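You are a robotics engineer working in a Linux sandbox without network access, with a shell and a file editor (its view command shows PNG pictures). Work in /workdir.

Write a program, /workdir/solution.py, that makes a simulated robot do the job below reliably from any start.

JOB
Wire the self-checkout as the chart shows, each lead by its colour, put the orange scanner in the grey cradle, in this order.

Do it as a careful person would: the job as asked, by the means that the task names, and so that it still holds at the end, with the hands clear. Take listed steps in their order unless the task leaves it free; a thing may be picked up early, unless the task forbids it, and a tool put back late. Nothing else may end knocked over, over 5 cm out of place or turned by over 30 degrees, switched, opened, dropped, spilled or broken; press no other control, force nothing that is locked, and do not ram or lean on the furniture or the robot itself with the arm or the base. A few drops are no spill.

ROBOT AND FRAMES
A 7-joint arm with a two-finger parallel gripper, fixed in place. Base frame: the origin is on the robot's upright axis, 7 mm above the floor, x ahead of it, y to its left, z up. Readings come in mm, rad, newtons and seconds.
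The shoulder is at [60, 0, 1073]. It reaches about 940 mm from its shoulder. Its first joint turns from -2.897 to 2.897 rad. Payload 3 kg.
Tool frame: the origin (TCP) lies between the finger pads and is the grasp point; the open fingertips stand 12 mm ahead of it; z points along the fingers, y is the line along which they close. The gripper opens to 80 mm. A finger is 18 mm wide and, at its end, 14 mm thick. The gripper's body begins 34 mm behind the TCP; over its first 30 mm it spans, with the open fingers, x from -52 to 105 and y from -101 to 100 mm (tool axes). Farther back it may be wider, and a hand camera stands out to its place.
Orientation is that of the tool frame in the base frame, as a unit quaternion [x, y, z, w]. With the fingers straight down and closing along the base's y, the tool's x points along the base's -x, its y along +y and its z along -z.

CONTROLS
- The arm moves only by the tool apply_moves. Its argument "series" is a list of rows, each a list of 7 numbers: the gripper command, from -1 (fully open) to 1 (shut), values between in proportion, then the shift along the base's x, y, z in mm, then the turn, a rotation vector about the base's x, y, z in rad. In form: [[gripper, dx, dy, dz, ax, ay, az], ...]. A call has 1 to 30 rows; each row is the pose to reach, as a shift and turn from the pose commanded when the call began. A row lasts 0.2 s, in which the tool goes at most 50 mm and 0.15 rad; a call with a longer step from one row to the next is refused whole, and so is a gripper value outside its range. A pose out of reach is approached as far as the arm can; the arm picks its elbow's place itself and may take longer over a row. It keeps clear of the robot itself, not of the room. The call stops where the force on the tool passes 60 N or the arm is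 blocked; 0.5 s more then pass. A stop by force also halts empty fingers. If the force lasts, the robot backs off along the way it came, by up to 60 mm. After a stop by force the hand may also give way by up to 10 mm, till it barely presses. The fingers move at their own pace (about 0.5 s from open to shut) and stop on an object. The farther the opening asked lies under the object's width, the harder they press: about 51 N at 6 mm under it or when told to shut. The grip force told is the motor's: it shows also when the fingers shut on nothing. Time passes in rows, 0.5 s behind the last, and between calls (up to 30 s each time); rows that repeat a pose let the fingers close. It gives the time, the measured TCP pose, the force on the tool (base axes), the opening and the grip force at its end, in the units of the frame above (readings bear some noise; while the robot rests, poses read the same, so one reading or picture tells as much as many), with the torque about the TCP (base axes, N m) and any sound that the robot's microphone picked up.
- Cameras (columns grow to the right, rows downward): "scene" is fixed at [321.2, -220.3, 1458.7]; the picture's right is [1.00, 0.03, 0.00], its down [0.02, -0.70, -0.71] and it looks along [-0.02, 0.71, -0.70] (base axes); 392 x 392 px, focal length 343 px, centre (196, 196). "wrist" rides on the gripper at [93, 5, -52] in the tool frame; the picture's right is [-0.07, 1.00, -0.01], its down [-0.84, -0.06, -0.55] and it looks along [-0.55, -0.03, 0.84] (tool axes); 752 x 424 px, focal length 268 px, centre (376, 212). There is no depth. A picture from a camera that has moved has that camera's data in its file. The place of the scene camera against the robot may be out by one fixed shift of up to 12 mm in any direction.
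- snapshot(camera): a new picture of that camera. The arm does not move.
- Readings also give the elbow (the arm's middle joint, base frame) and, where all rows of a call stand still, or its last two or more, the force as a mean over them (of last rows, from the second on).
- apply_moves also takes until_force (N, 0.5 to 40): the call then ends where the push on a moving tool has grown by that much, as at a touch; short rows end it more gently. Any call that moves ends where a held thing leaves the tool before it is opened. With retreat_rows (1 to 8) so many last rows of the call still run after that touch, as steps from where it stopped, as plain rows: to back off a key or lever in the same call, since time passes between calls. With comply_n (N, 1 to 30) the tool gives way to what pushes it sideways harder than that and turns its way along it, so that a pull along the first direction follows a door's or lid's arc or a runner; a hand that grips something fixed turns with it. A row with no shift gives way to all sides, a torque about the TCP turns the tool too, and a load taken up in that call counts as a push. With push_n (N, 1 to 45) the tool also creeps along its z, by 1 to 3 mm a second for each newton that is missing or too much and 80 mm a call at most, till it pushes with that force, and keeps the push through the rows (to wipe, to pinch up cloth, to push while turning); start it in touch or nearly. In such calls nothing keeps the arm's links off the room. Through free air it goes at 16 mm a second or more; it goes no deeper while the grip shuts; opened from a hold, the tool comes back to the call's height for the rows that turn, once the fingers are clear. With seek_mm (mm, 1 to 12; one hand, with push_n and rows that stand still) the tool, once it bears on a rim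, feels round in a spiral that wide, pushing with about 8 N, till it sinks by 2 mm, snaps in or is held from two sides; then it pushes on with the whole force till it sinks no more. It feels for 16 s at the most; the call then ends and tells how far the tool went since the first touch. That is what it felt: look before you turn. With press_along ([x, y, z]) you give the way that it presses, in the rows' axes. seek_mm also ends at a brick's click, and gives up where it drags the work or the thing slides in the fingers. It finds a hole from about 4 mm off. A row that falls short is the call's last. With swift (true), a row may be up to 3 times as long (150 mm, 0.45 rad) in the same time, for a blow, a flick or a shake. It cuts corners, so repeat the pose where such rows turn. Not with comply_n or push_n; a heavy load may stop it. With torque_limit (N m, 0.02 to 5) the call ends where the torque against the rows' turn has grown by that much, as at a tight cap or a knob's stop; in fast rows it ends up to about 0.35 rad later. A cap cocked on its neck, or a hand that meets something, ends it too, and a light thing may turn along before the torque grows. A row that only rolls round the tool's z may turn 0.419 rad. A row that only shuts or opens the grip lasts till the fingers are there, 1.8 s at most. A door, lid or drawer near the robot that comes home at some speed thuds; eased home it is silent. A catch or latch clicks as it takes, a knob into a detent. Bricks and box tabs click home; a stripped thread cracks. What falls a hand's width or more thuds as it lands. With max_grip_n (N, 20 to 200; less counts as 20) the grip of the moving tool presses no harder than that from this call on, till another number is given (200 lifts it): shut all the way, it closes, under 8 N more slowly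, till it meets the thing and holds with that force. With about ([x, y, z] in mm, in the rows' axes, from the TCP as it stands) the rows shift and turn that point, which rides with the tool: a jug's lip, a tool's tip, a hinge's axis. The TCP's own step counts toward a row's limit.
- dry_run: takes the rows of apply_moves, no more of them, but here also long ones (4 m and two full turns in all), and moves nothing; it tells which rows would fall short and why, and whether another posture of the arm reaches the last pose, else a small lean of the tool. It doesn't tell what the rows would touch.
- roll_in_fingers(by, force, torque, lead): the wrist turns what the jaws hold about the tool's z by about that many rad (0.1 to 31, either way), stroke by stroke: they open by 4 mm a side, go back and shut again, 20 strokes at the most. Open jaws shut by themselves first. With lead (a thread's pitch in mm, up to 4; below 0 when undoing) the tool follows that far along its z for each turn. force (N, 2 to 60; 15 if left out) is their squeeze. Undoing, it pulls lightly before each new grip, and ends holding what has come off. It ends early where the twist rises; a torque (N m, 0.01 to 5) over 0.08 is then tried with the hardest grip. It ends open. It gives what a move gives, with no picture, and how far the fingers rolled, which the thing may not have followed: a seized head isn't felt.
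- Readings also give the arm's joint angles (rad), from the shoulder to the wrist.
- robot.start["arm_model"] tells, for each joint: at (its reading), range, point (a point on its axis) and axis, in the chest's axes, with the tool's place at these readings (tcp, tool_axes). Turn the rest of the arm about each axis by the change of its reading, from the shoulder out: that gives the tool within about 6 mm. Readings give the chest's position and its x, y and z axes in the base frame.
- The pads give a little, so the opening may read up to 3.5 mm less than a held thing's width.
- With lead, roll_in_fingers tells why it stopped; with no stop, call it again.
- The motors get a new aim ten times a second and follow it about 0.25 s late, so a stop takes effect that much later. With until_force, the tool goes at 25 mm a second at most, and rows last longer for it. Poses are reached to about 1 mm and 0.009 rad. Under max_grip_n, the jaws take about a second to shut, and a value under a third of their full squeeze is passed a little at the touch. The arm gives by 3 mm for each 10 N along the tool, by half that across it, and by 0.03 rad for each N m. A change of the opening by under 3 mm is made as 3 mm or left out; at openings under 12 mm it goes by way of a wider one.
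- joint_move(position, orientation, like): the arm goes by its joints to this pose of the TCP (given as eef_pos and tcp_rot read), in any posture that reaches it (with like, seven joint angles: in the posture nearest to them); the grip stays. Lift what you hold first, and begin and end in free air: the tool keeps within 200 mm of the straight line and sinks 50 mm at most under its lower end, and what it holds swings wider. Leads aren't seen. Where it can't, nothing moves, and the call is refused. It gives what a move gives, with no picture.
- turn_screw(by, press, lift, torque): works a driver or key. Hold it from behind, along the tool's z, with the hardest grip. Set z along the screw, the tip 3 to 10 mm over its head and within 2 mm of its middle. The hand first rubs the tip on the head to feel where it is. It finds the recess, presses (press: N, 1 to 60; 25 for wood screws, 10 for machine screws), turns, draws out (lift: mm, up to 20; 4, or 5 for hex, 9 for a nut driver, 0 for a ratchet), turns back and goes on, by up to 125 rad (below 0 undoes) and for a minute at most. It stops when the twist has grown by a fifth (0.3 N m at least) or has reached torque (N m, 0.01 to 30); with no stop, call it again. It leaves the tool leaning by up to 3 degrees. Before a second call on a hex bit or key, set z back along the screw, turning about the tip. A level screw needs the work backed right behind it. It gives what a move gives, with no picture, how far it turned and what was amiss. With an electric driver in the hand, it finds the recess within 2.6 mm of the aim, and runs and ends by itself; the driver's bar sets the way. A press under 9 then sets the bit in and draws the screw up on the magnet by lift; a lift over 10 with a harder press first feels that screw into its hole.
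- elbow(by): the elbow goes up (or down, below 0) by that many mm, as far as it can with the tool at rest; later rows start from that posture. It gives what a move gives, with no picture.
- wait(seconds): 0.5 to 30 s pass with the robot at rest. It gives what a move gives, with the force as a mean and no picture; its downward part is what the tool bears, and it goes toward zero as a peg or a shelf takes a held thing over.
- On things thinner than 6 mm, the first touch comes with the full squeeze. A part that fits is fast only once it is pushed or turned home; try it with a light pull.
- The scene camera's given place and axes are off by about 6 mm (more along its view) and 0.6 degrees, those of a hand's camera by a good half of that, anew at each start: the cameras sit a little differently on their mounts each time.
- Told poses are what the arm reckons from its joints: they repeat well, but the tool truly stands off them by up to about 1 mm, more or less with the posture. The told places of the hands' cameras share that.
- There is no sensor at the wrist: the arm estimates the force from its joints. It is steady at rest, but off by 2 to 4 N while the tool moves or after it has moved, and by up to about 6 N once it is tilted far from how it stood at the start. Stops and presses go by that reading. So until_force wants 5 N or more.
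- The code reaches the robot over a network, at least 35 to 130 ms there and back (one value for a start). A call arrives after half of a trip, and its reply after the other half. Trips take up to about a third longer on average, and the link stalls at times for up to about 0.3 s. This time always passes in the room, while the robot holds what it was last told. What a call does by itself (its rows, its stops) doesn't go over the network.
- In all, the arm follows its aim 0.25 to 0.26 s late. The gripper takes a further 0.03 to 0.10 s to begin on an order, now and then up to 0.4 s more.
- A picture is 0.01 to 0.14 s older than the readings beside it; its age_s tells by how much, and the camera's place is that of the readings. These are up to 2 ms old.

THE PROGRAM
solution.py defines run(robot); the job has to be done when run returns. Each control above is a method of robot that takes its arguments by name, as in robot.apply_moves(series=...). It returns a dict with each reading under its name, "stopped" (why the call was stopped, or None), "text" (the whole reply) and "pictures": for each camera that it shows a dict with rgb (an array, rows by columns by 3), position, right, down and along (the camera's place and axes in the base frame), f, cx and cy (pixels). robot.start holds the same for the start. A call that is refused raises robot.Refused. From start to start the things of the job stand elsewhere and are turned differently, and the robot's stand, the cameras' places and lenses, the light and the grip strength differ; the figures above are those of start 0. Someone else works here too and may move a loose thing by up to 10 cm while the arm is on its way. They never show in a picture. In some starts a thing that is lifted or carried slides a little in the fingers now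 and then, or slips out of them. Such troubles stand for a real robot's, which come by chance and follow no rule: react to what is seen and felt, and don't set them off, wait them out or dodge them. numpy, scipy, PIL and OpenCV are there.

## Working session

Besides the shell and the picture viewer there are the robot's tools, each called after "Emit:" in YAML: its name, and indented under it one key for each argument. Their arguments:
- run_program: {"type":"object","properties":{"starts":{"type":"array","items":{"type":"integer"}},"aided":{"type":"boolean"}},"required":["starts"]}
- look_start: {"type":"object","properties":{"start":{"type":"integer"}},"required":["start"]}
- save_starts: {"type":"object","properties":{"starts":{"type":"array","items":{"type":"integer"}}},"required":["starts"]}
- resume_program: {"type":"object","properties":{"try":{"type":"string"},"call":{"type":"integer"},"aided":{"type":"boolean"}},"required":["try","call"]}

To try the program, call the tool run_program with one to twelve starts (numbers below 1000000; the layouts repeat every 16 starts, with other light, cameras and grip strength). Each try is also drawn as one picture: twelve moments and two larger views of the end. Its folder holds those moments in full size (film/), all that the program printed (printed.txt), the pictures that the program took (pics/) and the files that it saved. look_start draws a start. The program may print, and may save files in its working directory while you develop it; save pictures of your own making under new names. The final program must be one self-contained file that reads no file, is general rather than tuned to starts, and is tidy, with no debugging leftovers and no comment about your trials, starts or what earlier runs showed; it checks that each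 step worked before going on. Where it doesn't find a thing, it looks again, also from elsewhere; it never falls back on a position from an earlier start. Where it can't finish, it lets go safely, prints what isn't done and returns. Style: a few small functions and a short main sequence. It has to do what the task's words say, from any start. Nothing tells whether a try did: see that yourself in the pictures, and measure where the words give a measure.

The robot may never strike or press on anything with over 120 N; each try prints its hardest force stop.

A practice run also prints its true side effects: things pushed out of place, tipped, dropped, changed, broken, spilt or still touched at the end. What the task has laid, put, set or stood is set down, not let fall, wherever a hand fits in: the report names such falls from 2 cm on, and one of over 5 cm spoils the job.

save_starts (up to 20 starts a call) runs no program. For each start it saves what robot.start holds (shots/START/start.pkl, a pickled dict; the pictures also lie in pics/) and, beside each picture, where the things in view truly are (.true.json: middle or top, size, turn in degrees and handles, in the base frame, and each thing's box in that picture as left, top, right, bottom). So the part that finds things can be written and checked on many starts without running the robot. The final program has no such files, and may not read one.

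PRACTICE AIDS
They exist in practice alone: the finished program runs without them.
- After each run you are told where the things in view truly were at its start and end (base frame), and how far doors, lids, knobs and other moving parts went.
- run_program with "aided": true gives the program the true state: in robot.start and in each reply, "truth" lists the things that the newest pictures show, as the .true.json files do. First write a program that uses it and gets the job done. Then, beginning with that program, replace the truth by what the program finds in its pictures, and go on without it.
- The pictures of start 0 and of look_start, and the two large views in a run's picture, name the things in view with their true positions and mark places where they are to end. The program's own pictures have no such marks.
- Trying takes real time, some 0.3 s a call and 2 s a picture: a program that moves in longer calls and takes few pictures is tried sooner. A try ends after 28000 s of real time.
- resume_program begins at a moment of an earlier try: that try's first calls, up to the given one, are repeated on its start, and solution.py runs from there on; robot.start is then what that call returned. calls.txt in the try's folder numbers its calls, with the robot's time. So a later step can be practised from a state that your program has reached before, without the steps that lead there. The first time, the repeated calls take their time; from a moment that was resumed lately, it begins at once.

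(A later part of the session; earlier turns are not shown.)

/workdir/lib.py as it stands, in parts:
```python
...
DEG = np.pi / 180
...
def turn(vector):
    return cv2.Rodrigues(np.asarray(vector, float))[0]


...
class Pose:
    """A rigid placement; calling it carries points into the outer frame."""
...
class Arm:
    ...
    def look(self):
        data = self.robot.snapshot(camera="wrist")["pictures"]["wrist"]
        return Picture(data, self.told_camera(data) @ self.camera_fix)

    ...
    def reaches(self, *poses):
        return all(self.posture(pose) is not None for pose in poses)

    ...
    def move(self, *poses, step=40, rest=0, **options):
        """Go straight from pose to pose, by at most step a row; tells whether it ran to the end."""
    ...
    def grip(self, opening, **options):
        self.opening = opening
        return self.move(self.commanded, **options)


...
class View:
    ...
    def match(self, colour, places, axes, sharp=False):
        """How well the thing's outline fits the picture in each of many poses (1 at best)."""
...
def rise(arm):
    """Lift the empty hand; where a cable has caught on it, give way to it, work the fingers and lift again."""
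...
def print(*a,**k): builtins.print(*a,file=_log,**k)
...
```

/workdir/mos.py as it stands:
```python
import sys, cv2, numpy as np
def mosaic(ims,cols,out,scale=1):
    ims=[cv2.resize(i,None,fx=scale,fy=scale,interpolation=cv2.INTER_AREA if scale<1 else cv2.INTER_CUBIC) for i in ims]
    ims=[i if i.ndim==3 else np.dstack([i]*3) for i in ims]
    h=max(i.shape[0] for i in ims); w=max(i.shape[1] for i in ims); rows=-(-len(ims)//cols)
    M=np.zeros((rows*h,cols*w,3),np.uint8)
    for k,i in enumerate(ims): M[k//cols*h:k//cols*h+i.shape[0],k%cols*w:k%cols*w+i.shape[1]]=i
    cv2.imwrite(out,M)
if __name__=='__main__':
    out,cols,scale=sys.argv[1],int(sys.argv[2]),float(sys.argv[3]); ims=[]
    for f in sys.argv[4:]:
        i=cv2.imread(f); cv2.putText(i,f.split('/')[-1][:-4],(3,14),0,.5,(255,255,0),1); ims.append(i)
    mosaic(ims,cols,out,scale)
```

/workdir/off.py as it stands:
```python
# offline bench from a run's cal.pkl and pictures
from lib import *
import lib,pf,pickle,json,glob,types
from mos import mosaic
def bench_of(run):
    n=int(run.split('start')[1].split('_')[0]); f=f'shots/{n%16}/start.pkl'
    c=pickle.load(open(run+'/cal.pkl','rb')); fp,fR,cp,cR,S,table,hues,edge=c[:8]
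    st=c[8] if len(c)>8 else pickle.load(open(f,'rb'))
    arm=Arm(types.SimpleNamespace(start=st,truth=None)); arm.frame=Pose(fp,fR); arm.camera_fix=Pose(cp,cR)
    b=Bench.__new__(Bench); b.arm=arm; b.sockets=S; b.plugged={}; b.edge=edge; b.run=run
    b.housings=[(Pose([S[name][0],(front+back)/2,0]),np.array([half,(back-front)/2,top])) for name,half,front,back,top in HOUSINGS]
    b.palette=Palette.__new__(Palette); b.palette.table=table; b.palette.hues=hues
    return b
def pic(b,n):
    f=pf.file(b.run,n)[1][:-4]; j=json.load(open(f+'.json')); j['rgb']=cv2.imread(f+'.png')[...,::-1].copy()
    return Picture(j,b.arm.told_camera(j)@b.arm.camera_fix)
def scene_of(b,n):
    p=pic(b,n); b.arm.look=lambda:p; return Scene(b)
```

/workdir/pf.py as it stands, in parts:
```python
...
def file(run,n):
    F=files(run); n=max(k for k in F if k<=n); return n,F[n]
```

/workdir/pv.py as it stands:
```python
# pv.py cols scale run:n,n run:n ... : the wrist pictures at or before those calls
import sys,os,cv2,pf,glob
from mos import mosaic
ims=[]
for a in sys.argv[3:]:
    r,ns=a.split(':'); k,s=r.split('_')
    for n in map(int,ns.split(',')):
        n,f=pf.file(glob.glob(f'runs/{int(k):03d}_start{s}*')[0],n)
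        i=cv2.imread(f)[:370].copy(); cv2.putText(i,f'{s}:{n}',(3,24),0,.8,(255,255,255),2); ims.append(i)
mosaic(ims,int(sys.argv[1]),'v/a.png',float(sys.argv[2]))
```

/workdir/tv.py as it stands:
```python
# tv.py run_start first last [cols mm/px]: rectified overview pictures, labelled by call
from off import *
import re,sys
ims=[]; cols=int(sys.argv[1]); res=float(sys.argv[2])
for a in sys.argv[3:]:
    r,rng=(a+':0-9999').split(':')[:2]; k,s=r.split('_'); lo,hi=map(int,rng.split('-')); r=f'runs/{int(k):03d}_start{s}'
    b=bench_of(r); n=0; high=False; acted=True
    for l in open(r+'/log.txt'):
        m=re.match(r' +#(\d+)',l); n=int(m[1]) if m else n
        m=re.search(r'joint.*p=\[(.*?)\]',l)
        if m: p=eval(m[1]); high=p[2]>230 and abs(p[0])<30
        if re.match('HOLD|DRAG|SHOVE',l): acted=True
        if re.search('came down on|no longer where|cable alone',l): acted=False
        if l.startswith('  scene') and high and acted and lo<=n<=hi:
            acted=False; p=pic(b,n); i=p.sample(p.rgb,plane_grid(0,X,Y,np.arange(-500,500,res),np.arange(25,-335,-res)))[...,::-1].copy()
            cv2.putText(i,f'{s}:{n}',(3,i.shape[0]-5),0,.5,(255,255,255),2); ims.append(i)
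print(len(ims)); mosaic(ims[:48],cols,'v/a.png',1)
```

View /workdir/v/a.png

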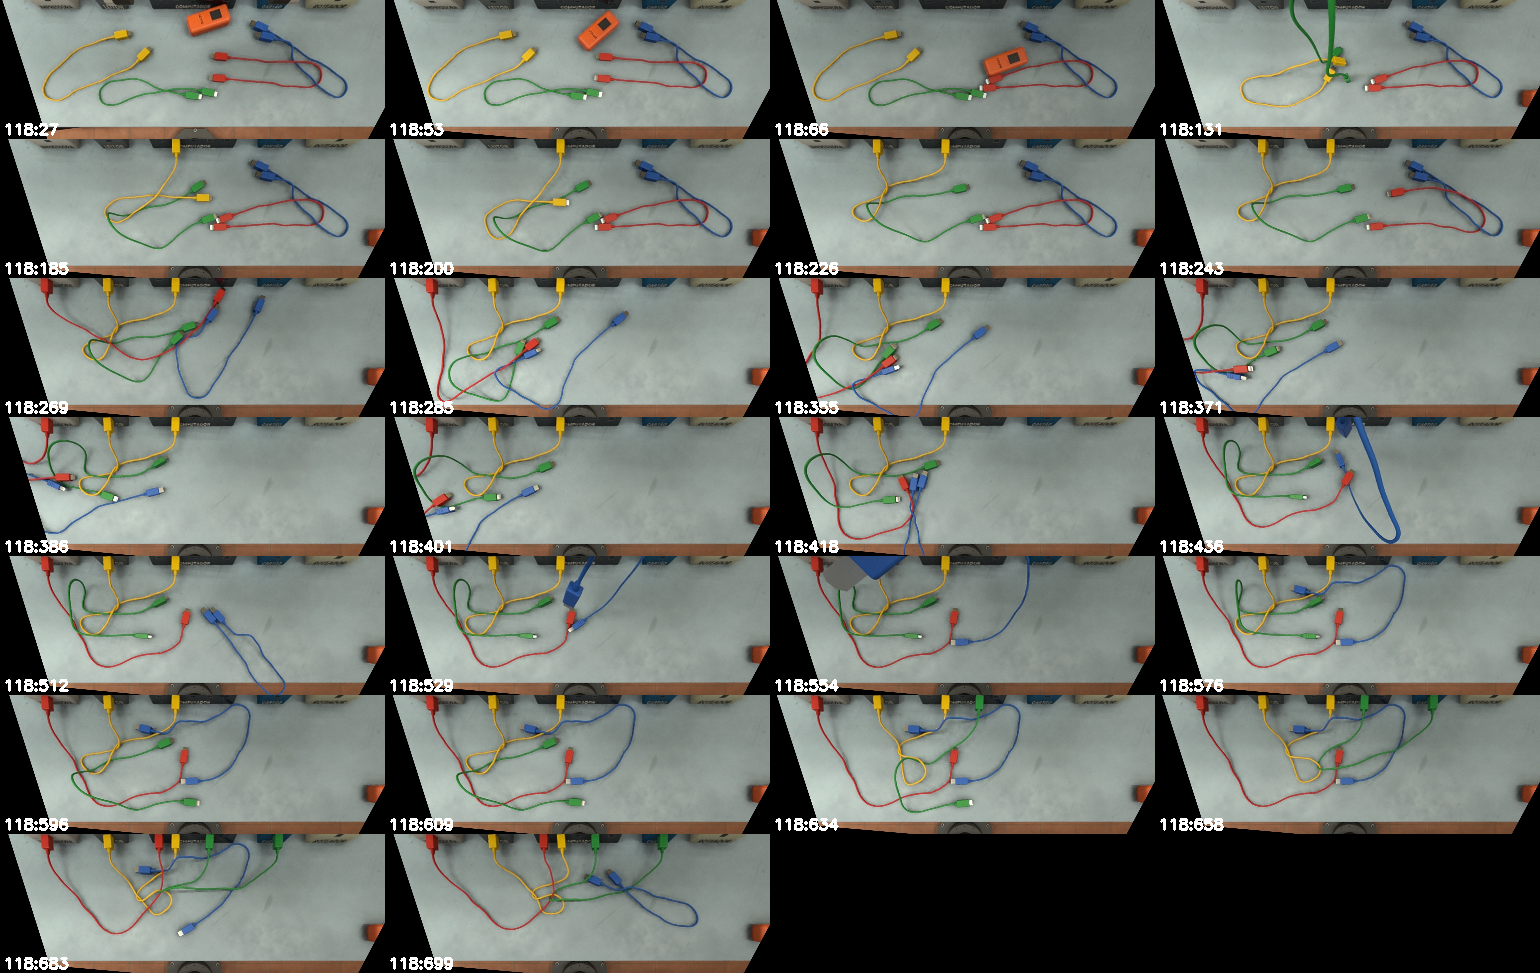

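```bash
cd /workdir && ./seg 36_118 89 112 110; ./seg 36_118 423 436 110;  python3 pv.py 3 0.68 36_118:101,113,131,436,529,554
```

```text
#89 p=[-231.7 -241.3 38.8] F=[0.2 -1.0 0.0] w=19.8/0.1 2
#90 p=[-231.6 -241.6 12.2] F=[0.9 0.1 1.0] w=19.8/0.0 {uf7} 9
#91 p=[-231.6 -241.7 12.0] F=[1.1 0.1 1.0] w=3.1/20.7 1
#92 p=[-301.6 -222.9 142.6] F=[-0.1 0.1 0.7] w=3.1/21.1 {uf12} 30
#93 p=[-398.0 -209.0 228.4] F=[-0.8 -0.7 -0.9] w=3.1/20.8 {uf12} 30
#94 p=[-547.3 -207.3 228.6] F=[-0.2 -0.1 0.3] w=3.1/21.0 {uf12} 30
#95 p=[-621.6 -206.6 228.6] F=[1.0 0.1 -0.1] w=3.1/20.7 {uf12} 15
#96 p=[-621.4 -205.9 79.3] F=[-0.9 -1.1 1.3] w=3.1/20.6 {uf7} 30
#97 p=[-621.5 -205.8 16.0] F=[0.1 -1.2 1.3] w=3.1/20.7 {uf7} 13
#98 p=[-621.2 -206.3 15.7] F=[0.2 -1.1 1.1] w=20.1/0.0 1
#99 p=[-620.9 -206.0 169.2] F=[-0.2 -0.8 0.3] w=20.1/0.0 {uf10} 8
#100 joint p=[-275.1 -144.6 259.9] F=[0.2 -0.6 -0.7] w=20.1/0.1 0
scene b(174,-49,156/76) b(193,-74,169/66) y(-176,-66,18/85) y(-144,-124,36/83) r(69,-202,-176/83) r(84,-179,-1
Trying again: there is no room for the hand at the green lead
#102 p=[-275.5 -144.7 259.6] F=[0.3 -0.5 -0.8] w=20.1/0.1 1
#103 p=[-275.6 -145.0 290.0] F=[-0.1 -0.8 -1.4] w=20.1/0.1 {uf10} 2
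#104 joint p=[-275.6 -145.2 259.4] F=[0.1 0.0 -0.1] w=20.1/0.1 0
scene b(174,-49,156/76) b(191,-74,166/65) y(-175,-66,19/85) y(-145,-125,42/83) r(69,-202,-176/83) r(84,-179,-1
DRAG green 22 slack 372 [-252. -146.] [-235.  -60.] tilt 0
#106 p=[-275.5 -145.2 259.5] F=[0.2 0.1 -0.2] w=20.1/0.1 1
#107 joint p=[-252.0 -145.3 100.2] F=[1.2 0.1 0.6] w=20.1/0.1 0
#108 p=[-253.2 -145.4 38.3] F=[1.6 0.2 0.1] w=20.1/0.1 2
#109 p=[-252.4 -145.4 15.9] F=[0.1 -1.6 1.0] w=20.1/0.4 {uf7} 9 stopped in row 9:  
Trying again: the fingers came down on something
#110 p=[-252.4 -145.5 15.9] F=[0.1 -1.6 0.9] w=20.1/0.1 1
#111 p=[-252.7 -145.9 169.0] F=[0.9 -1.0 -1.8] w=20.1/0.1 {uf10} 8
#112 joint p=[4.3 -145.5 259.4] F=[-0.1 0.1 -1.1] w=20.1/0.0 0
#423 joint p=[-97.7 -145.3 239.7] F=[-1.5 1.4 0.2] w=19.8/0.0 0
scene b(-101,-144,74/69) b(-124,-150,82/63) r(-149,-149,115/82) g(-185,-190,5/93) g(-81,-101,18/88)
DRAG blue 74 slack 378 [-111. -276.] [164.  44.] tilt 0
#425 p=[-97.6 -145.3 239.7] F=[-1.5 1.4 0.2] w=19.8/0.2 1
#426 joint p=[-110.6 -276.0 99.6] F=[-0.2 0.2 0.6] w=19.8/0.1 0
#427 p=[-110.8 -275.2 38.1] F=[-0.0 0.2 0.9] w=19.8/0.1 2
#428 p=[-110.8 -275.9 12.8] F=[0.1 1.3 -0.1] w=19.8/0.1 {uf7} 9
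#429 p=[-110.8 -276.4 12.0] F=[-0.4 0.6 0.2] w=3.4/21.3 1
#430 p=[-4.3 -233.6 73.0] F=[-0.7 1.9 -1.0] w=3.4/20.9 {uf12} 30
#431 p=[53.3 -232.2 72.6] F=[0.1 0.6 -0.2] w=3.4/20.3 {uf12} 12
#432 p=[53.2 -232.0 15.2] F=[0.4 1.4 -0.1] w=3.4/21.2 {uf7} 12
#433 p=[53.3 -232.0 15.2] F=[0.4 1.4 -0.2] w=20.5/0.2 1
#434 p=[53.2 -232.0 170.1] F=[-0.2 1.1 -0.9] w=20.5/0.4 {uf10} 8
#435 joint p=[4.0 -144.7 259.1] F=[0.6 1.1 -0.4] w=20.1/0.1 0
scene b(-20,-89,112/81) b(-5,-14,-118/57) r(-1,-135,59/76) g(-83,-96,25/72) g(-129,-180,-0/49)
```

View /workdir/v/a.png

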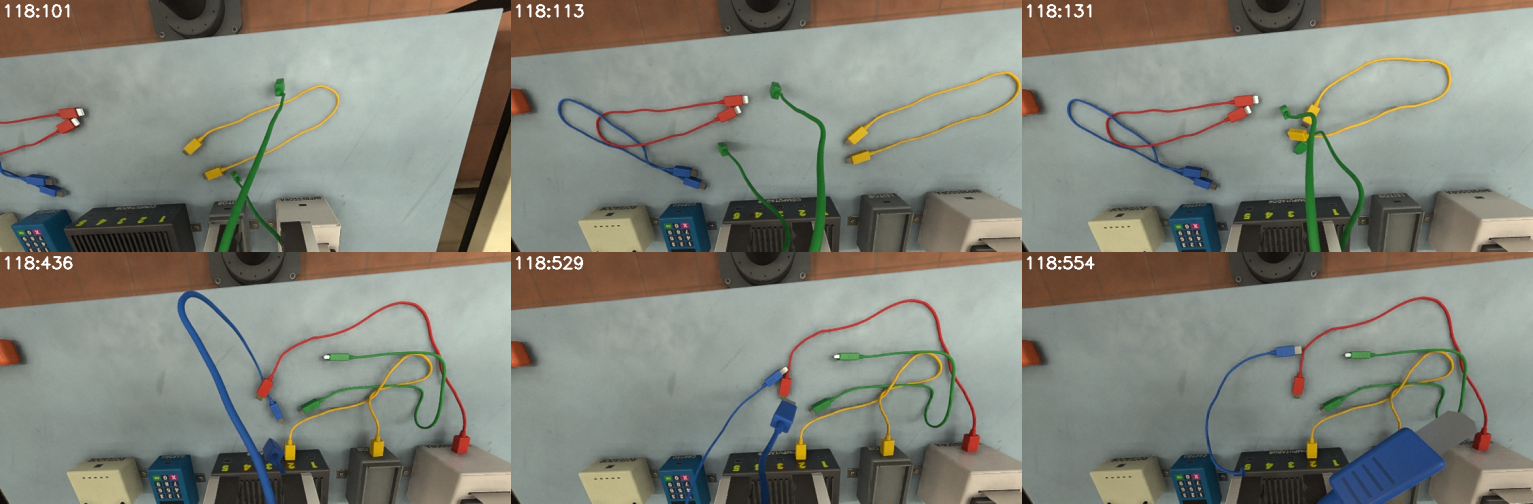

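```bash
cd /workdir && cat pv.py | head -20; python3 - <<'E'
import cv2,glob,numpy as np
ims=[]
for n in (101,113,131,436,444,529):
    f=glob.glob(f'runs/036_start118/pics/*{n:03d}_wrist.png')
    print(f)
    if f:
        im=cv2.imread(f[0])[304:,270:490]; ims.append(cv2.resize(im,None,fx=2.3,fy=2.3,interpolation=cv2.INTER_CUBIC))
if len(ims)==6: cv2.imwrite('v/a.png',np.vstack([np.hstack(ims[:3]),np.hstack(ims[3:])]))
E
```

```text
# pv.py cols scale run:n,n run:n ... : the wrist pictures at or before those calls
import sys,os,cv2,pf,glob
from mos import mosaic
ims=[]
for a in sys.argv[3:]:
    r,ns=a.split(':'); k,s=r.split('_')
    for n in map(int,ns.split(',')):
        n,f=pf.file(glob.glob(f'runs/{int(k):03d}_start{s}*')[0],n)
        i=cv2.imread(f)[:370].copy(); cv2.putText(i,f'{s}:{n}',(3,24),0,.8,(255,255,255),2); ims.append(i)
mosaic(ims,int(sys.argv[1]),'v/a.png',float(sys.argv[2]))
[]
[]
[]
['runs/036_start118/pics/436_wrist.png']
[]
[]
```

```bash
cd /workdir && python3 - <<'E'
import cv2,glob,numpy as np,pf
ims=[]
for n in (101,113,131,436,444,529):
    n,f=pf.file('runs/036_start118',n)
    im=cv2.imread(f)[284:,270:490]; im=(255*(im/255.)**0.7).astype(np.uint8); ims.append(cv2.resize(im,None,fx=2.3,fy=2.3,interpolation=cv2.INTER_CUBIC))
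cv2.imwrite('v/a.png',np.vstack([np.hstack(ims[:3]),np.hstack(ims[3:])]))
E
```

```text
(no output)
```

View /workdir/v/a.png

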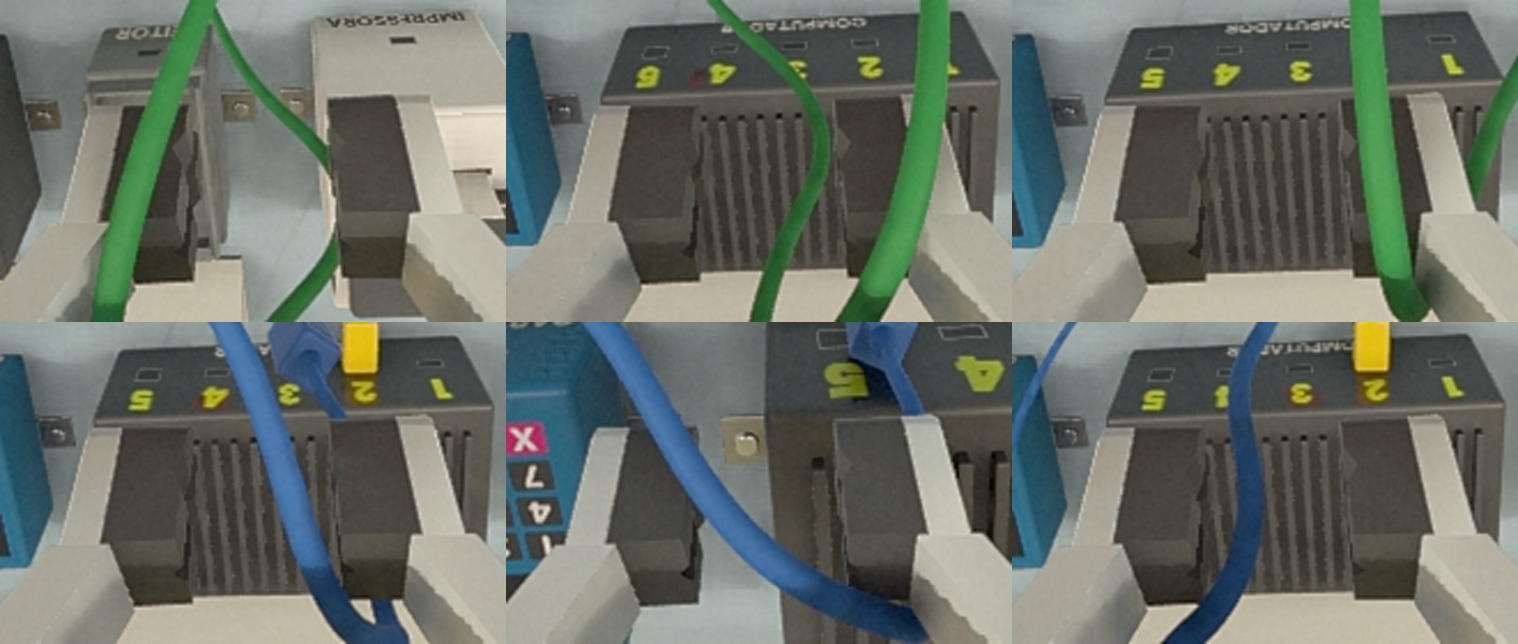

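```bash
cd /workdir && cat pf.py; cat > t19.py <<'E'
import re,glob,sys,cv2,numpy as np,pf
from mos import mosaic
ims=[];n=0
for r in sorted(glob.glob('runs/0*_*')):
    if int(r[5:8]) not in map(int,sys.argv[1:]): continue
    L=open(r+'/log.txt').read().split('\n'); want=None
    for l in L:
        if l.startswith(('DRAG','HOLD')): want=l
        m=re.match(r'\s+#(\d+) \w+ t=.*p=(\[.*?\]).* w=([\d.]+)',l)
        if m: z=eval(m[2])[2]; w=float(m[3])
        m=re.match(r'\s+#(\d+) snap',l)
        if m and want and z>200:
            k,f=pf.file(r,int(m[1])); im=cv2.imread(f); n+=want[0]=='D'
            h=cv2.cvtColor(im,cv2.COLOR_BGR2HSV); mask=((h[...,1]>130)&(h[...,2]>35)).astype(np.uint8)
            mask=cv2.erode(mask,np.ones((7,7)))
            s=mask[395:,320:440].sum()
            if s>20:
                i=im[200:,230:530].copy(); cv2.putText(i,f'{r[6:8]}_{r[14:]}:{k} {want[:8]}',(3,24),0,.7,(255,255,255),2); ims.append(i); print(r[5:],k,want[:90])
            want=None
print(n,len(ims)); mosaic(ims,8,'v/a.png',0.6)
E
python3 t19.py 28 30 31 36
```

```text
import re,glob,functools
@functools.cache
def files(run):
    ns=[int(m[1]) for m in re.finditer(r'#(\d+) snap wrist',open(run+'/log.txt').read())]
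    fs=sorted(glob.glob(run+'/pics/*_wrist.png'),key=lambda f:int(f.split('/')[-1].split('_')[0]))
    return dict(zip(ns,fs[-len(ns):]))
def file(run,n):
    F=files(run); n=max(k for k in F if k<=n); return n,F[n]
031_start84 96 DRAG yellow 2 slack 474 [-144. -132.] [-21. -77.] tilt 0
031_start84 125 HOLD yellow 0 -3 1.2 30.0 0 [] side 1 tilt 10
031_start84 218 HOLD red 0 -3 1.2 30.0 0 [] side 1 tilt 28
031_start84 402 DRAG green 8 slack 444 [-283. -243.] [ 0. 80.] tilt 0
031_start84 431 HOLD green 0 -3 1.2 30.0 0 [] side -1 tilt 10
036_start118 101 DRAG green 0 slack 228 [-231. -241.] [-390.   35.] tilt 0
036_start118 113 DRAG green 22 slack 372 [-252. -146.] [-235.  -60.] tilt 0
036_start118 131 DRAG yellow 6 slack 450 [-211. -100.] [ 120. -120.] tilt 28
036_start118 145 DRAG yellow 8 slack 434 [ -91. -218.] [-116.  -31.] tilt 0
036_start118 159 DRAG yellow 13 slack 402 [-113. -217.] [-116.  -31.] tilt 0
036_start118 436 DRAG blue 74 slack 378 [-111. -276.] [164.  44.] tilt 0
036_start118 529 DRAG blue 8 slack 434 [ 123. -177.] [116.  31.] tilt 0
036_start118 554 DRAG blue 42 slack 472 [  4. -88.] [104. -60.] tilt 0
218 13
```

View /workdir/v/a.png

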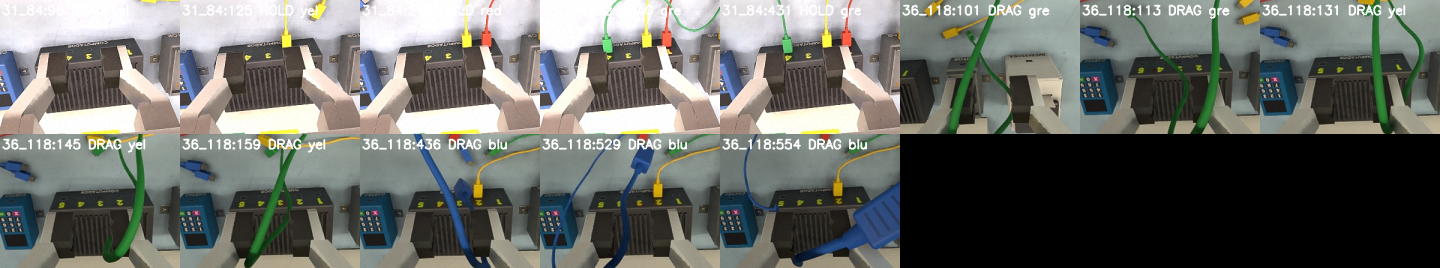

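```bash
cd /workdir && ./seg 36_118 522 527 110; cat > resume.txt <<'E'
dict(run='036_start118',steps=[],code='''
arm.look()
arm.grip(20)
arm.look()
arm.grip(70)
arm.look()
rise(arm)
arm.look()
''',**{'in':''})
E
```

```text
#522 p=[122.9 -177.5 12.7] F=[1.0 1.0 1.2] w=20.1/0.0 {uf7} 9
#523 p=[122.9 -177.5 12.7] F=[1.1 1.0 1.2] w=3.1/21.3 1
#524 p=[239.1 -146.1 54.5] F=[0.4 1.9 0.1] w=3.1/20.9 {uf12} 30
#525 p=[239.2 -146.5 16.1] F=[-0.0 1.9 0.4] w=3.1/20.6 {uf7} 8
#526 p=[239.2 -146.5 16.2] F=[-0.0 1.9 0.4] w=20.1/0.0 1
#527 p=[238.9 -146.9 170.2] F=[1.2 1.2 0.3] w=20.1/0.1 {uf10} 8
```

Emit:
resume_program:
  try: "036_start118"
  call: 97

```text
start 118: the program ran to its end; ended at 217 s after 9 calls; force stops 0; side effects: none; picture: runs/042_start118/film.png
truly, at the start (base frame, mm): red lead middle [456.0, -209.0, 750.0]; red plug middle [443.0, -57.0, 752.0], turned -5.0 degrees; red plug middle [498.0, -62.0, 752.0], turned -6.0 degrees; yellow lead middle [465.0, 294.0, 749.0]; yellow plug middle [505.0, 134.0, 752.0], turned -136.0 degrees; yellow plug middle [557.0, 190.0, 752.0], turned -169.0 degrees; green lead middle [415.0, 139.0, 750.0]; green plug middle [408.0, -27.0, 752.0], turned 166.0 degrees; green plug middle [400.0, 13.0, 752.0], turned 171.0 degrees; blue lead middle [474.0, -290.0, 751.0]; blue plug middle [545.0, -176.0, 755.0], turned -18.0 degrees; blue plug middle [571.0, -162.0, 753.0], turned -27.0 degrees; orange scanner middle [585.0, -30.0, 759.0], turned -163.0 degrees; grey cradle top [691.0, 207.0, 792.0], turned -91.0 degrees
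truly, at the end (base frame, mm): red lead middle [449.0, -214.0, 749.0]; red plug middle [420.0, -58.0, 752.0], turned 1.0 degrees; red plug middle [443.0, -73.0, 752.0], turned 19.0 degrees; yellow lead middle [474.0, 311.0, 749.0]; yellow plug middle [500.0, 156.0, 752.0], turned -145.0 degrees; yellow plug middle [558.0, 188.0, 752.0], turned -163.0 degrees; green plug middle [384.0, 395.0, 752.0], turned 21.0 degrees; blue lead middle [474.0, -290.0, 751.0]; blue plug middle [545.0, -176.0, 755.0], turned -18.0 degrees; blue plug middle [571.0, -162.0, 753.0], turned -27.0 degrees; orange scanner middle [386.0, -485.0, 759.0], turned 179.0 degrees; grey cradle top [691.0, 207.0, 792.0], turned -91.0 degrees
RESULT 0 False
```

Emit:
resume_program:
  try: "036_start118"
  call: 432

```text
start 118: the program ran to its end; ended at 926 s after 9 calls; force stops 0; side effects: none; picture: runs/043_start118/film.png
truly, at the start (base frame, mm): red lead middle [456.0, -209.0, 750.0]; red plug middle [443.0, -57.0, 752.0], turned -5.0 degrees; red plug middle [498.0, -62.0, 752.0], turned -6.0 degrees; yellow lead middle [465.0, 294.0, 749.0]; yellow plug middle [505.0, 134.0, 752.0], turned -136.0 degrees; yellow plug middle [557.0, 190.0, 752.0], turned -169.0 degrees; green lead middle [415.0, 139.0, 750.0]; green plug middle [408.0, -27.0, 752.0], turned 166.0 degrees; green plug middle [400.0, 13.0, 752.0], turned 171.0 degrees; blue lead middle [474.0, -290.0, 751.0]; blue plug middle [545.0, -176.0, 755.0], turned -18.0 degrees; blue plug middle [571.0, -162.0, 753.0], turned -27.0 degrees; orange scanner middle [585.0, -30.0, 759.0], turned -163.0 degrees; grey cradle top [691.0, 207.0, 792.0], turned -91.0 degrees
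truly, at the end (base frame, mm): red lead middle [426.0, 213.0, 753.0]; red plug middle [611.0, 352.0, 775.0], turned -89.0 degrees; red plug middle [439.0, -4.0, 752.0], turned -125.0 degrees; yellow lead middle [516.0, 196.0, 759.0]; yellow plug middle [608.0, 49.0, 776.0], turned -93.0 degrees; yellow plug middle [609.0, 206.0, 777.0], turned -86.0 degrees; green lead middle [473.0, 246.0, 769.0]; green plug middle [439.0, 143.0, 752.0], turned -179.0 degrees; green plug middle [525.0, 93.0, 752.0], turned -157.0 degrees; blue lead middle [395.0, -31.0, 763.0]; blue plug middle [525.0, -42.0, 754.0], turned -101.0 degrees; blue plug middle [533.0, 24.0, 754.0], turned -32.0 degrees; orange scanner middle [386.0, -485.0, 759.0], turned 179.0 degrees; grey cradle top [691.0, 207.0, 792.0], turned -91.0 degrees
RESULT 0 False
```

```bash
cd /workdir && sed -i 's/\[:370\]//' pv.py; python3 pv.py 4 0.52 42_118:1,3,5,7 43_118:1,3,5,7
```

```text
(no output)
```

View /workdir/v/a.png

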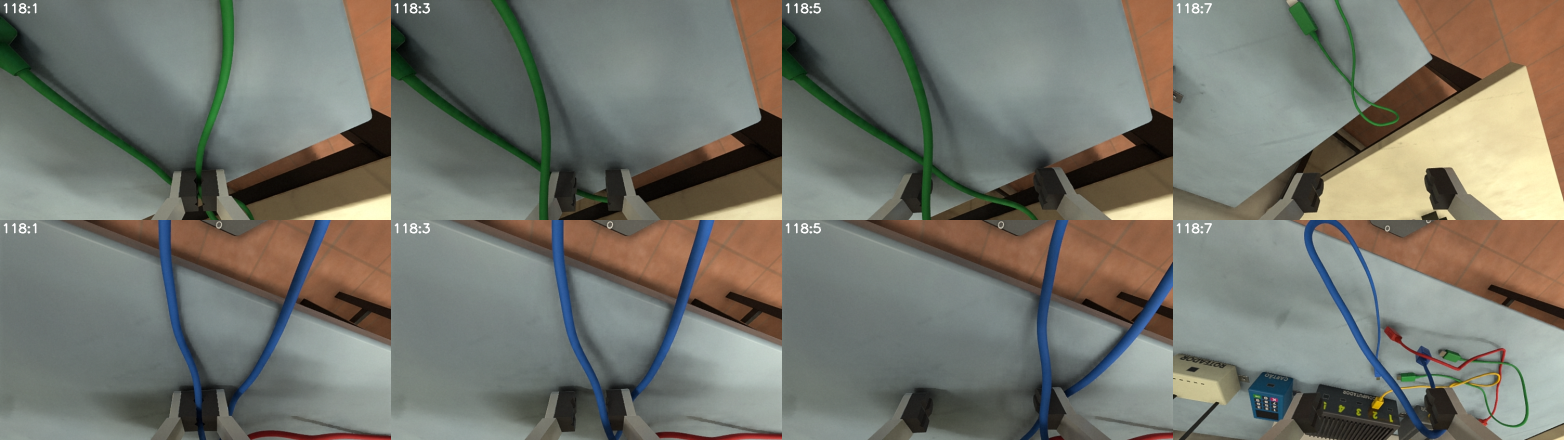

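```bash
cd /workdir && sed -n 12,80p src/d_see.py; cat > resume.txt <<'E'
dict(run='036_start118',steps=[],code='''
up=arm.pose
arm.grip(80)
arm.look()
for lean in (65,-65):
    l=up@Pose(R=turn(lean*DEG*X))
    print(lean,arm.reaches(l),l.R[:,1])
    arm.move(l,rest=2)
    arm.look()
    arm.move(up)
arm.look()
''',**{'in':''})
E
```

```text
def lattice(xs, ys, zs):
    return np.array(list(product(xs, ys, zs)), float)


def corners(half):
    return lattice(*np.outer(half, (-1, 1)))


def lying(colour, place, yaw):
    return Pose([place[0], place[1], HALF[colour][2]], turn(yaw * Z))


def chroma(rgb):
    """Hue and strength of colour as one complex number, whatever the brightness."""
    red, green, blue = np.moveaxis(np.float32(rgb), -1, 0)
    return (red - green + 1j * (blue - green)) / ((red + green + blue) / 3 + 15)


class Palette:
    """The colours of the table and the things in today's light, learnt from pixels of the table top."""

    def __init__(self, pixels):
        self.table, self.hues = np.median(pixels, (0, 1)), np.array(list(HUES.values())) * DEG
        tints = self.tints(pixels)
        tints = tints[abs(tints) > 0.45]
        for _ in range(4):
            nearest = abs(wrap(np.angle(tints)[:, None] - self.hues)).argmin(1)
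            self.hues = np.angle([tints[nearest == k].sum() + np.exp(1j * hue) for k, hue in enumerate(self.hues)])

    def tints(self, rgb):
        return chroma(rgb) - chroma(self.table)

    def masks(self, rgb):
        """For each colour, how far (0 to 1) each pixel has it."""
        tints = self.tints(cv2.GaussianBlur(rgb, (0, 0), 0.8))
        off = abs(wrap(np.angle(tints) - np.float32(self.hues)[:, None, None]))
        fits = (off == off.min(0)) & (off < 40 * DEG)
        return {colour: np.float32(np.clip(abs(tints) / (0.24 if colour == "blue" else 0.38) - 0.5, 0, 1) * fit)
                for colour, fit in zip(HUES, fits)}


@cache
def edge_points(colour):
    """Along a body's rounded edges: the rounding's centre and radius, the direction and the two faces."""
    edges = []
    for axis, a, b in product(range(3), (-1, 1), (-1, 1)):
        line, first, second = np.roll(np.eye(3), -axis, 0) * [[1], [a], [b]]
        corner = first + second
        for part in (np.linspace(-0.7, 0.7, 9), (-0.65, -0.5, 0.5, 0.65), (-0.4, 0, 0.4))[axis]:
            radius = 7 if colour == SCANNER else 2 + 2 * corner[0]
            centre = (part * line + corner) * HALF[colour] - radius * corner
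            if corner[0] > 0 > corner[2]:
                centre, radius = [HALF[colour][0], centre[1], TIP_TOP[colour]], 0
            edges.append((centre, [radius] * 3, line, first, second))
    return np.swapaxes(edges, 0, 1)


class View:
    """A picture sorted into the things' colours."""

    def __init__(self, picture, palette):
        self.picture, self.masks = picture, palette.masks(picture.rgb)

    def shows(self, colour, points):
        return self.picture.sample(self.masks[colour], points)

    def match(self, colour, places, axes, sharp=False):
        """How well the thing's outline fits the picture in each of many poses (1 at best)."""
```

Emit:
resume_program:
  try: "036_start118"
  call: 434

```text
start 118: the program ran to its end; ended at 936 s after 11 calls; force stops 0; side effects: none; picture: runs/044_start118/film.png
truly, at the start (base frame, mm): red lead middle [456.0, -209.0, 750.0]; red plug middle [443.0, -57.0, 752.0], turned -5.0 degrees; red plug middle [498.0, -62.0, 752.0], turned -6.0 degrees; yellow lead middle [465.0, 294.0, 749.0]; yellow plug middle [505.0, 134.0, 752.0], turned -136.0 degrees; yellow plug middle [557.0, 190.0, 752.0], turned -169.0 degrees; green lead middle [415.0, 139.0, 750.0]; green plug middle [408.0, -27.0, 752.0], turned 166.0 degrees; green plug middle [400.0, 13.0, 752.0], turned 171.0 degrees; blue lead middle [474.0, -290.0, 751.0]; blue plug middle [545.0, -176.0, 755.0], turned -18.0 degrees; blue plug middle [571.0, -162.0, 753.0], turned -27.0 degrees; orange scanner middle [585.0, -30.0, 759.0], turned -163.0 degrees; grey cradle top [691.0, 207.0, 792.0], turned -91.0 degrees
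truly, at the end (base frame, mm): red lead middle [425.0, 203.0, 753.0]; red plug middle [611.0, 352.0, 775.0], turned -89.0 degrees; red plug middle [431.0, -12.0, 752.0], turned -118.0 degrees; yellow lead middle [516.0, 196.0, 758.0]; yellow plug middle [608.0, 49.0, 776.0], turned -93.0 degrees; yellow plug middle [609.0, 206.0, 777.0], turned -86.0 degrees; green lead middle [477.0, 247.0, 770.0]; green plug middle [438.0, 147.0, 752.0], turned 179.0 degrees; green plug middle [525.0, 93.0, 752.0], turned -157.0 degrees; blue lead middle [364.0, -5.0, 766.0]; blue plug middle [483.0, -32.0, 757.0], turned -127.0 degrees; blue plug middle [521.0, 27.0, 754.0], turned -93.0 degrees; orange scanner middle [386.0, -485.0, 759.0], turned 179.0 degrees; grey cradle top [691.0, 207.0, 792.0], turned -91.0 degrees
RESULT 0 False
```

```bash
cd /workdir && ./rl 110; python3 pv.py 4 0.52 44_118:2,4,7,9
```

```text
   #1 p=[53.0 -232.0 169.7] F=[-0.1 1.1 -0.9] r=[-0.0 0.0 0.0] w=79.7/0.0 {} 1
   #2 snap wrist 
65 False [-0.38 -0.17 -0.91]
   #3 p=[53.2 -231.4 169.9] F=[-0.1 -2.9 -2.5] r=[26.0 -59.1 -0.1] w=79.7/0.3 {} 11
   #4 snap wrist 
   #5 p=[52.5 -232.1 169.9] F=[-0.5 0.8 0.6] r=[-26.9 59.8 0.6] w=79.7/0.1 {} 9
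-65 True [-0.39 -0.18  0.9 ]
   #6 p=[53.2 -231.7 169.9] F=[-2.5 0.7 0.4] r=[-26.6 59.6 0.2] w=79.7/0.2 {} 11
   #7 snap wrist 
   #8 p=[53.1 -232.1 170.0] F=[-0.1 1.9 1.2] r=[26.4 -59.1 0.1] w=79.7/0.0 {} 9
   #9 snap wrist 
   #10 joint p=[3.8 -144.7 259.7] F=[0.2 1.3 0.1] r=[-15.1 -2.8 -24.0] w=79.7/0.0 {} 0
   #11 snap wrist 
RESULT 0 False 936.2
```

View /workdir/v/a.png

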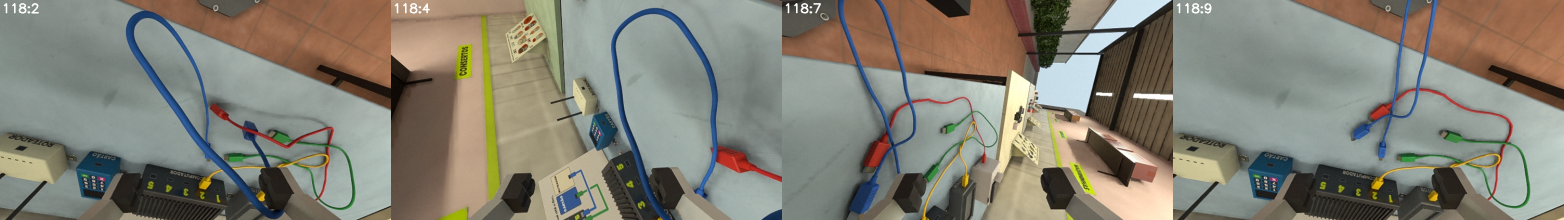

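```bash
cd /workdir && rm -f resume.txt; grep -n "def plane_grid" -A4 src/c_survey.py; sed -n '/^class Scene/,/def awkwardness/p' src/e_bench.py | tail -32; ./sm runs/036_start103 | cut -c1-300; ./sm runs/036_start103 | rev | cut -c1-420 | rev;  ./sm runs/036_start127 | cut -c1-500; grep -n "scene" runs/036_start103/log.txt | tail -14 | cut -c1-120
```

```text
8:def plane_grid(origin, across, down, xs, ys):
9-    return origin + xs[None, :, None] * across + ys[:, None, None] * down
10-
11-
12-def digit_spots(picture):
        self.picture, masks = self.view.picture, self.view.masks
        for socket, colour in bench.plugged.items():
            masks[colour] = self.without(masks[colour], colour, bench.seat(socket))
        self.things = {colour: self.view.find(colour, bench.edge)[:1 if colour == SCANNER else 2] for colour in HUES}
        ys = self.picture.on_level(np.dstack(np.indices(masks[SCANNER].shape)[::-1]), 0)[..., 1]
        self.masks = {colour: mask * (ys > bench.edge + 4) * (ys < 0) for colour, mask in masks.items()}
        dev_scene(self)  # DEV

    def without(self, mask, colour, thing):
        outline = cv2.convexHull(np.int32(np.rint(self.picture.pixels(thing(corners(HALF[colour] + 1.5))))))
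        return cv2.fillConvexPoly(mask.copy(), outline, 0)

    def obstacles(self, but=None):
        """Boxes round all that the hand must not meet."""
        bodies = [(colour, thing) for colour in HUES for thing in self.things[colour]
                  if not but or norm(thing.p - but.p) > 8]
        bodies += [(colour, self.bench.seat(socket)) for socket, colour in self.bench.plugged.items()]
        return (self.bench.housings + [(pose, HALF[colour] - 1) for colour, pose in bodies]
                + [(pose, np.array([26, 4, 3])) for _, pose in bodies])

    def clutter(self, colour=None, thing=None):
        """A mask of all cables and things, but for this thing's body or, with no thing, all of this colour."""
        masks = [mask for other, mask in self.masks.items() if other != colour]
        if thing is not None:
            masks.append(self.without(self.masks[colour], colour, thing))
        return np.float32(np.max(masks, 0) > 0.6)

    def cover(self, mask, points, unseen=0.5):
        """How much of each set of points the mask covers."""
        return self.picture.sample(mask, np.array(points, ndmin=3), unseen).mean(1).squeeze()

    def awkwardness(self, places):
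036_start103 SHOVE 45 [-47 -22 0] [-52 -85 0] yaw 436 tilt 15 | H 5 -10 12 60 0 A10 | SETDOWN [0 0 0] | DRAG green 0 slack 227 [-395 -262] [-231 56] tilt 15 | #90 yellow [-125 -120] 11 reader | H 3 -8 1 30 0 A18 | ok | #115 yellow [-126 -172] 11 port 2 | H 0 -3 1 30 0 B10 | ok | #140 red [94 -253] -
036_start127 SHOVE 77 [-52 0 0] [-86 -51 0] yaw 90 tilt 15 | SHOVE 82 [-52 0 0] [-97 -25 0] yaw -90 tilt 0 | SHOVE 130 [-52 0 0] [-70 -2 0] yaw -90 tilt 0 | SHOVE 130 [-52 0 0] [-45 -1 0] yaw -90 tilt 0 | SHOVE 130 [-52 0 0] [-70 0 0] yaw -90 tilt 0 | SHOVE 34 [-47 -22 0] [-30 -95 0] yaw 90 tilt 25 | H 14 0 12 60 0 A0 | SETDOWN [1 0 0] | DRAG green 0 slack 226 [-408 -142] [-160 -64] tilt 0 | #161 yellow [-93 -186] -29 reader | H 3 -8 1 30 0 A18 | ok | #185 yellow [-153 -130] -53 port 2 | H 0 -3 
411:  scene
416:  scene o(482,-216,180/92)
419:  scene o(481,-216,-0/100)
430:  scene
433:  scene
436:  scene
446:  scene
449:  scene
454:  scene
464:  scene
469:  scene
472:  scene o(427,-270,-179/47)
475:  scene o(425,-269,-179/100)
504:  scenebash: rev: command not found
bash: rev: command not found
Exception ignored on flushing sys.stdout:
BrokenPipeError: [Errno 32] Broken pipe
```

```bash
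cd /workdir && sed -n 405,478p runs/036_start103/log.txt | grep -E "snap|joint|Trying|~" | sed -E 's/t=[0-9.]+ \([0-9.]+\) //; s/F=.*//' | tr '\n' ' ' | tr -s ' '; echo; sed -n '/    def find/,$p' src/d_see.py; python3 tv.py 4 2.6 36_127:0-125
```

```text
 ~check card terminal[-0.3 1.8 0. ] green at [200.0, -15.6, 29.8] pitch 0.0 score 0.93 true-off [-0.0, 1.1, -0.2] dyaw -1 tilt 90 h 12 #309 joint p=[-2.3, -150.6, 262.1] #310 snap wrist #311 joint p=[-252.7, -151.1, 261.8] #312 snap wrist #313 joint p=[249.3, -151.5, 261.5] #315 snap wrist #316 joint p=[479.9, -172.3, 141.6] #317 snap wrist #319 joint p=[470.2, -216.5, 99.5] #320 snap wrist ~hover orange at [480.5, -216.1, 13.0] pitch 0.0 score 0.00 true-off [-55.6, -53.1, -0.4] dyaw -178 tilt 0 h 26 Trying again: the orange thing is no longer where it was seen #323 joint p=[-3.0, -151.6, 262.2] #324 snap wrist #325 joint p=[-253.7, -151.3, 261.6] #326 snap wrist #327 joint p=[248.2, -151.8, 261.7] #328 snap wrist #329 joint p=[-212.2, 37.3, 170.1] #330 snap wrist ~cradled orange at [-200.2, 65.6, 58.8] pitch 0.0 score 0.00 true-off [-334.6, -624.9, -46.2] dyaw 91 tilt 0 h 26 Trying again: the scanner is not found #333 joint p=[-2.7, -151.5, 261.5] #334 snap wrist #335 joint p=[-254.1, -151.4, 261.6] #336 snap wrist #337 joint p=[245.8, -150.5, 262.0] #339 snap wrist #340 joint p=[-211.2, 37.5, 169.8] #341 snap wrist ~cradled orange at [-200.2, 65.6, 58.8] pitch 0.0 score 0.00 true-off [-334.6, -624.9, -46.2] dyaw 91 tilt 0 h 26 Trying again: the scanner is not found #344 joint p=[-2.7, -151.6, 262.5] #345 snap wrist #346 joint p=[-254.4, -151.4, 261.6] #348 snap wrist #349 joint p=[248.0, -151.7, 262.3] #350 snap wrist #351 joint p=[423.9, -226.2, 141.9] #352 snap wrist #354 joint p=[415.0, -268.6, 100.3] 
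    def find(self, colour, edge):
        """The poses of that colour's things between the table's edge and the devices, the surest first."""
        half = HALF[colour]
        grid = plane_grid(half[2] * Z, X, Y, np.arange(-620, 620, 2.25), np.arange(edge + 4, 0, 2.25))
        cover = ndimage.uniform_filter(self.shows(colour, grid), round(0.8 * half[1]))
        seeds = grid[::2, ::2][cover[::2, ::2] > (0.5 if colour == SCANNER else 0.7)]
        seeds = seeds[::len(seeds) // 400 + 1]
        if not len(seeds):
            return []
        yaws, found, kept = np.arange(0, 360, 15) * DEG, [], []
        scores = np.array([self.match(colour, seeds, np.tile(turn(yaw * Z), (len(seeds), 1, 1))) for yaw in yaws])
        while scores.max() > 0.15 and len(found) < 8:
            way, seed = np.unravel_index(scores.argmax(), scores.shape)
            found.append(self.fit(colour, lying(colour, seeds[seed], yaws[way]), [half[1] / 3] * 2 + [0, 0, 0, 0.15]))
            scores[np.ix_(abs(wrap(yaws - yaws[way])) < 0.8, norm(seeds - seeds[seed]) < 1.3 * half[1])] = 0
        for pose, score in sorted(found, key=lambda item: -item[1]):
            if score > SURE and pose.p[1] < -8 and all((abs(other.inv()(pose.p)) > 1.6 * half).any() for other in kept):
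                pose.score = score  # DEV
                kept.append(pose)
        return kept

7
```

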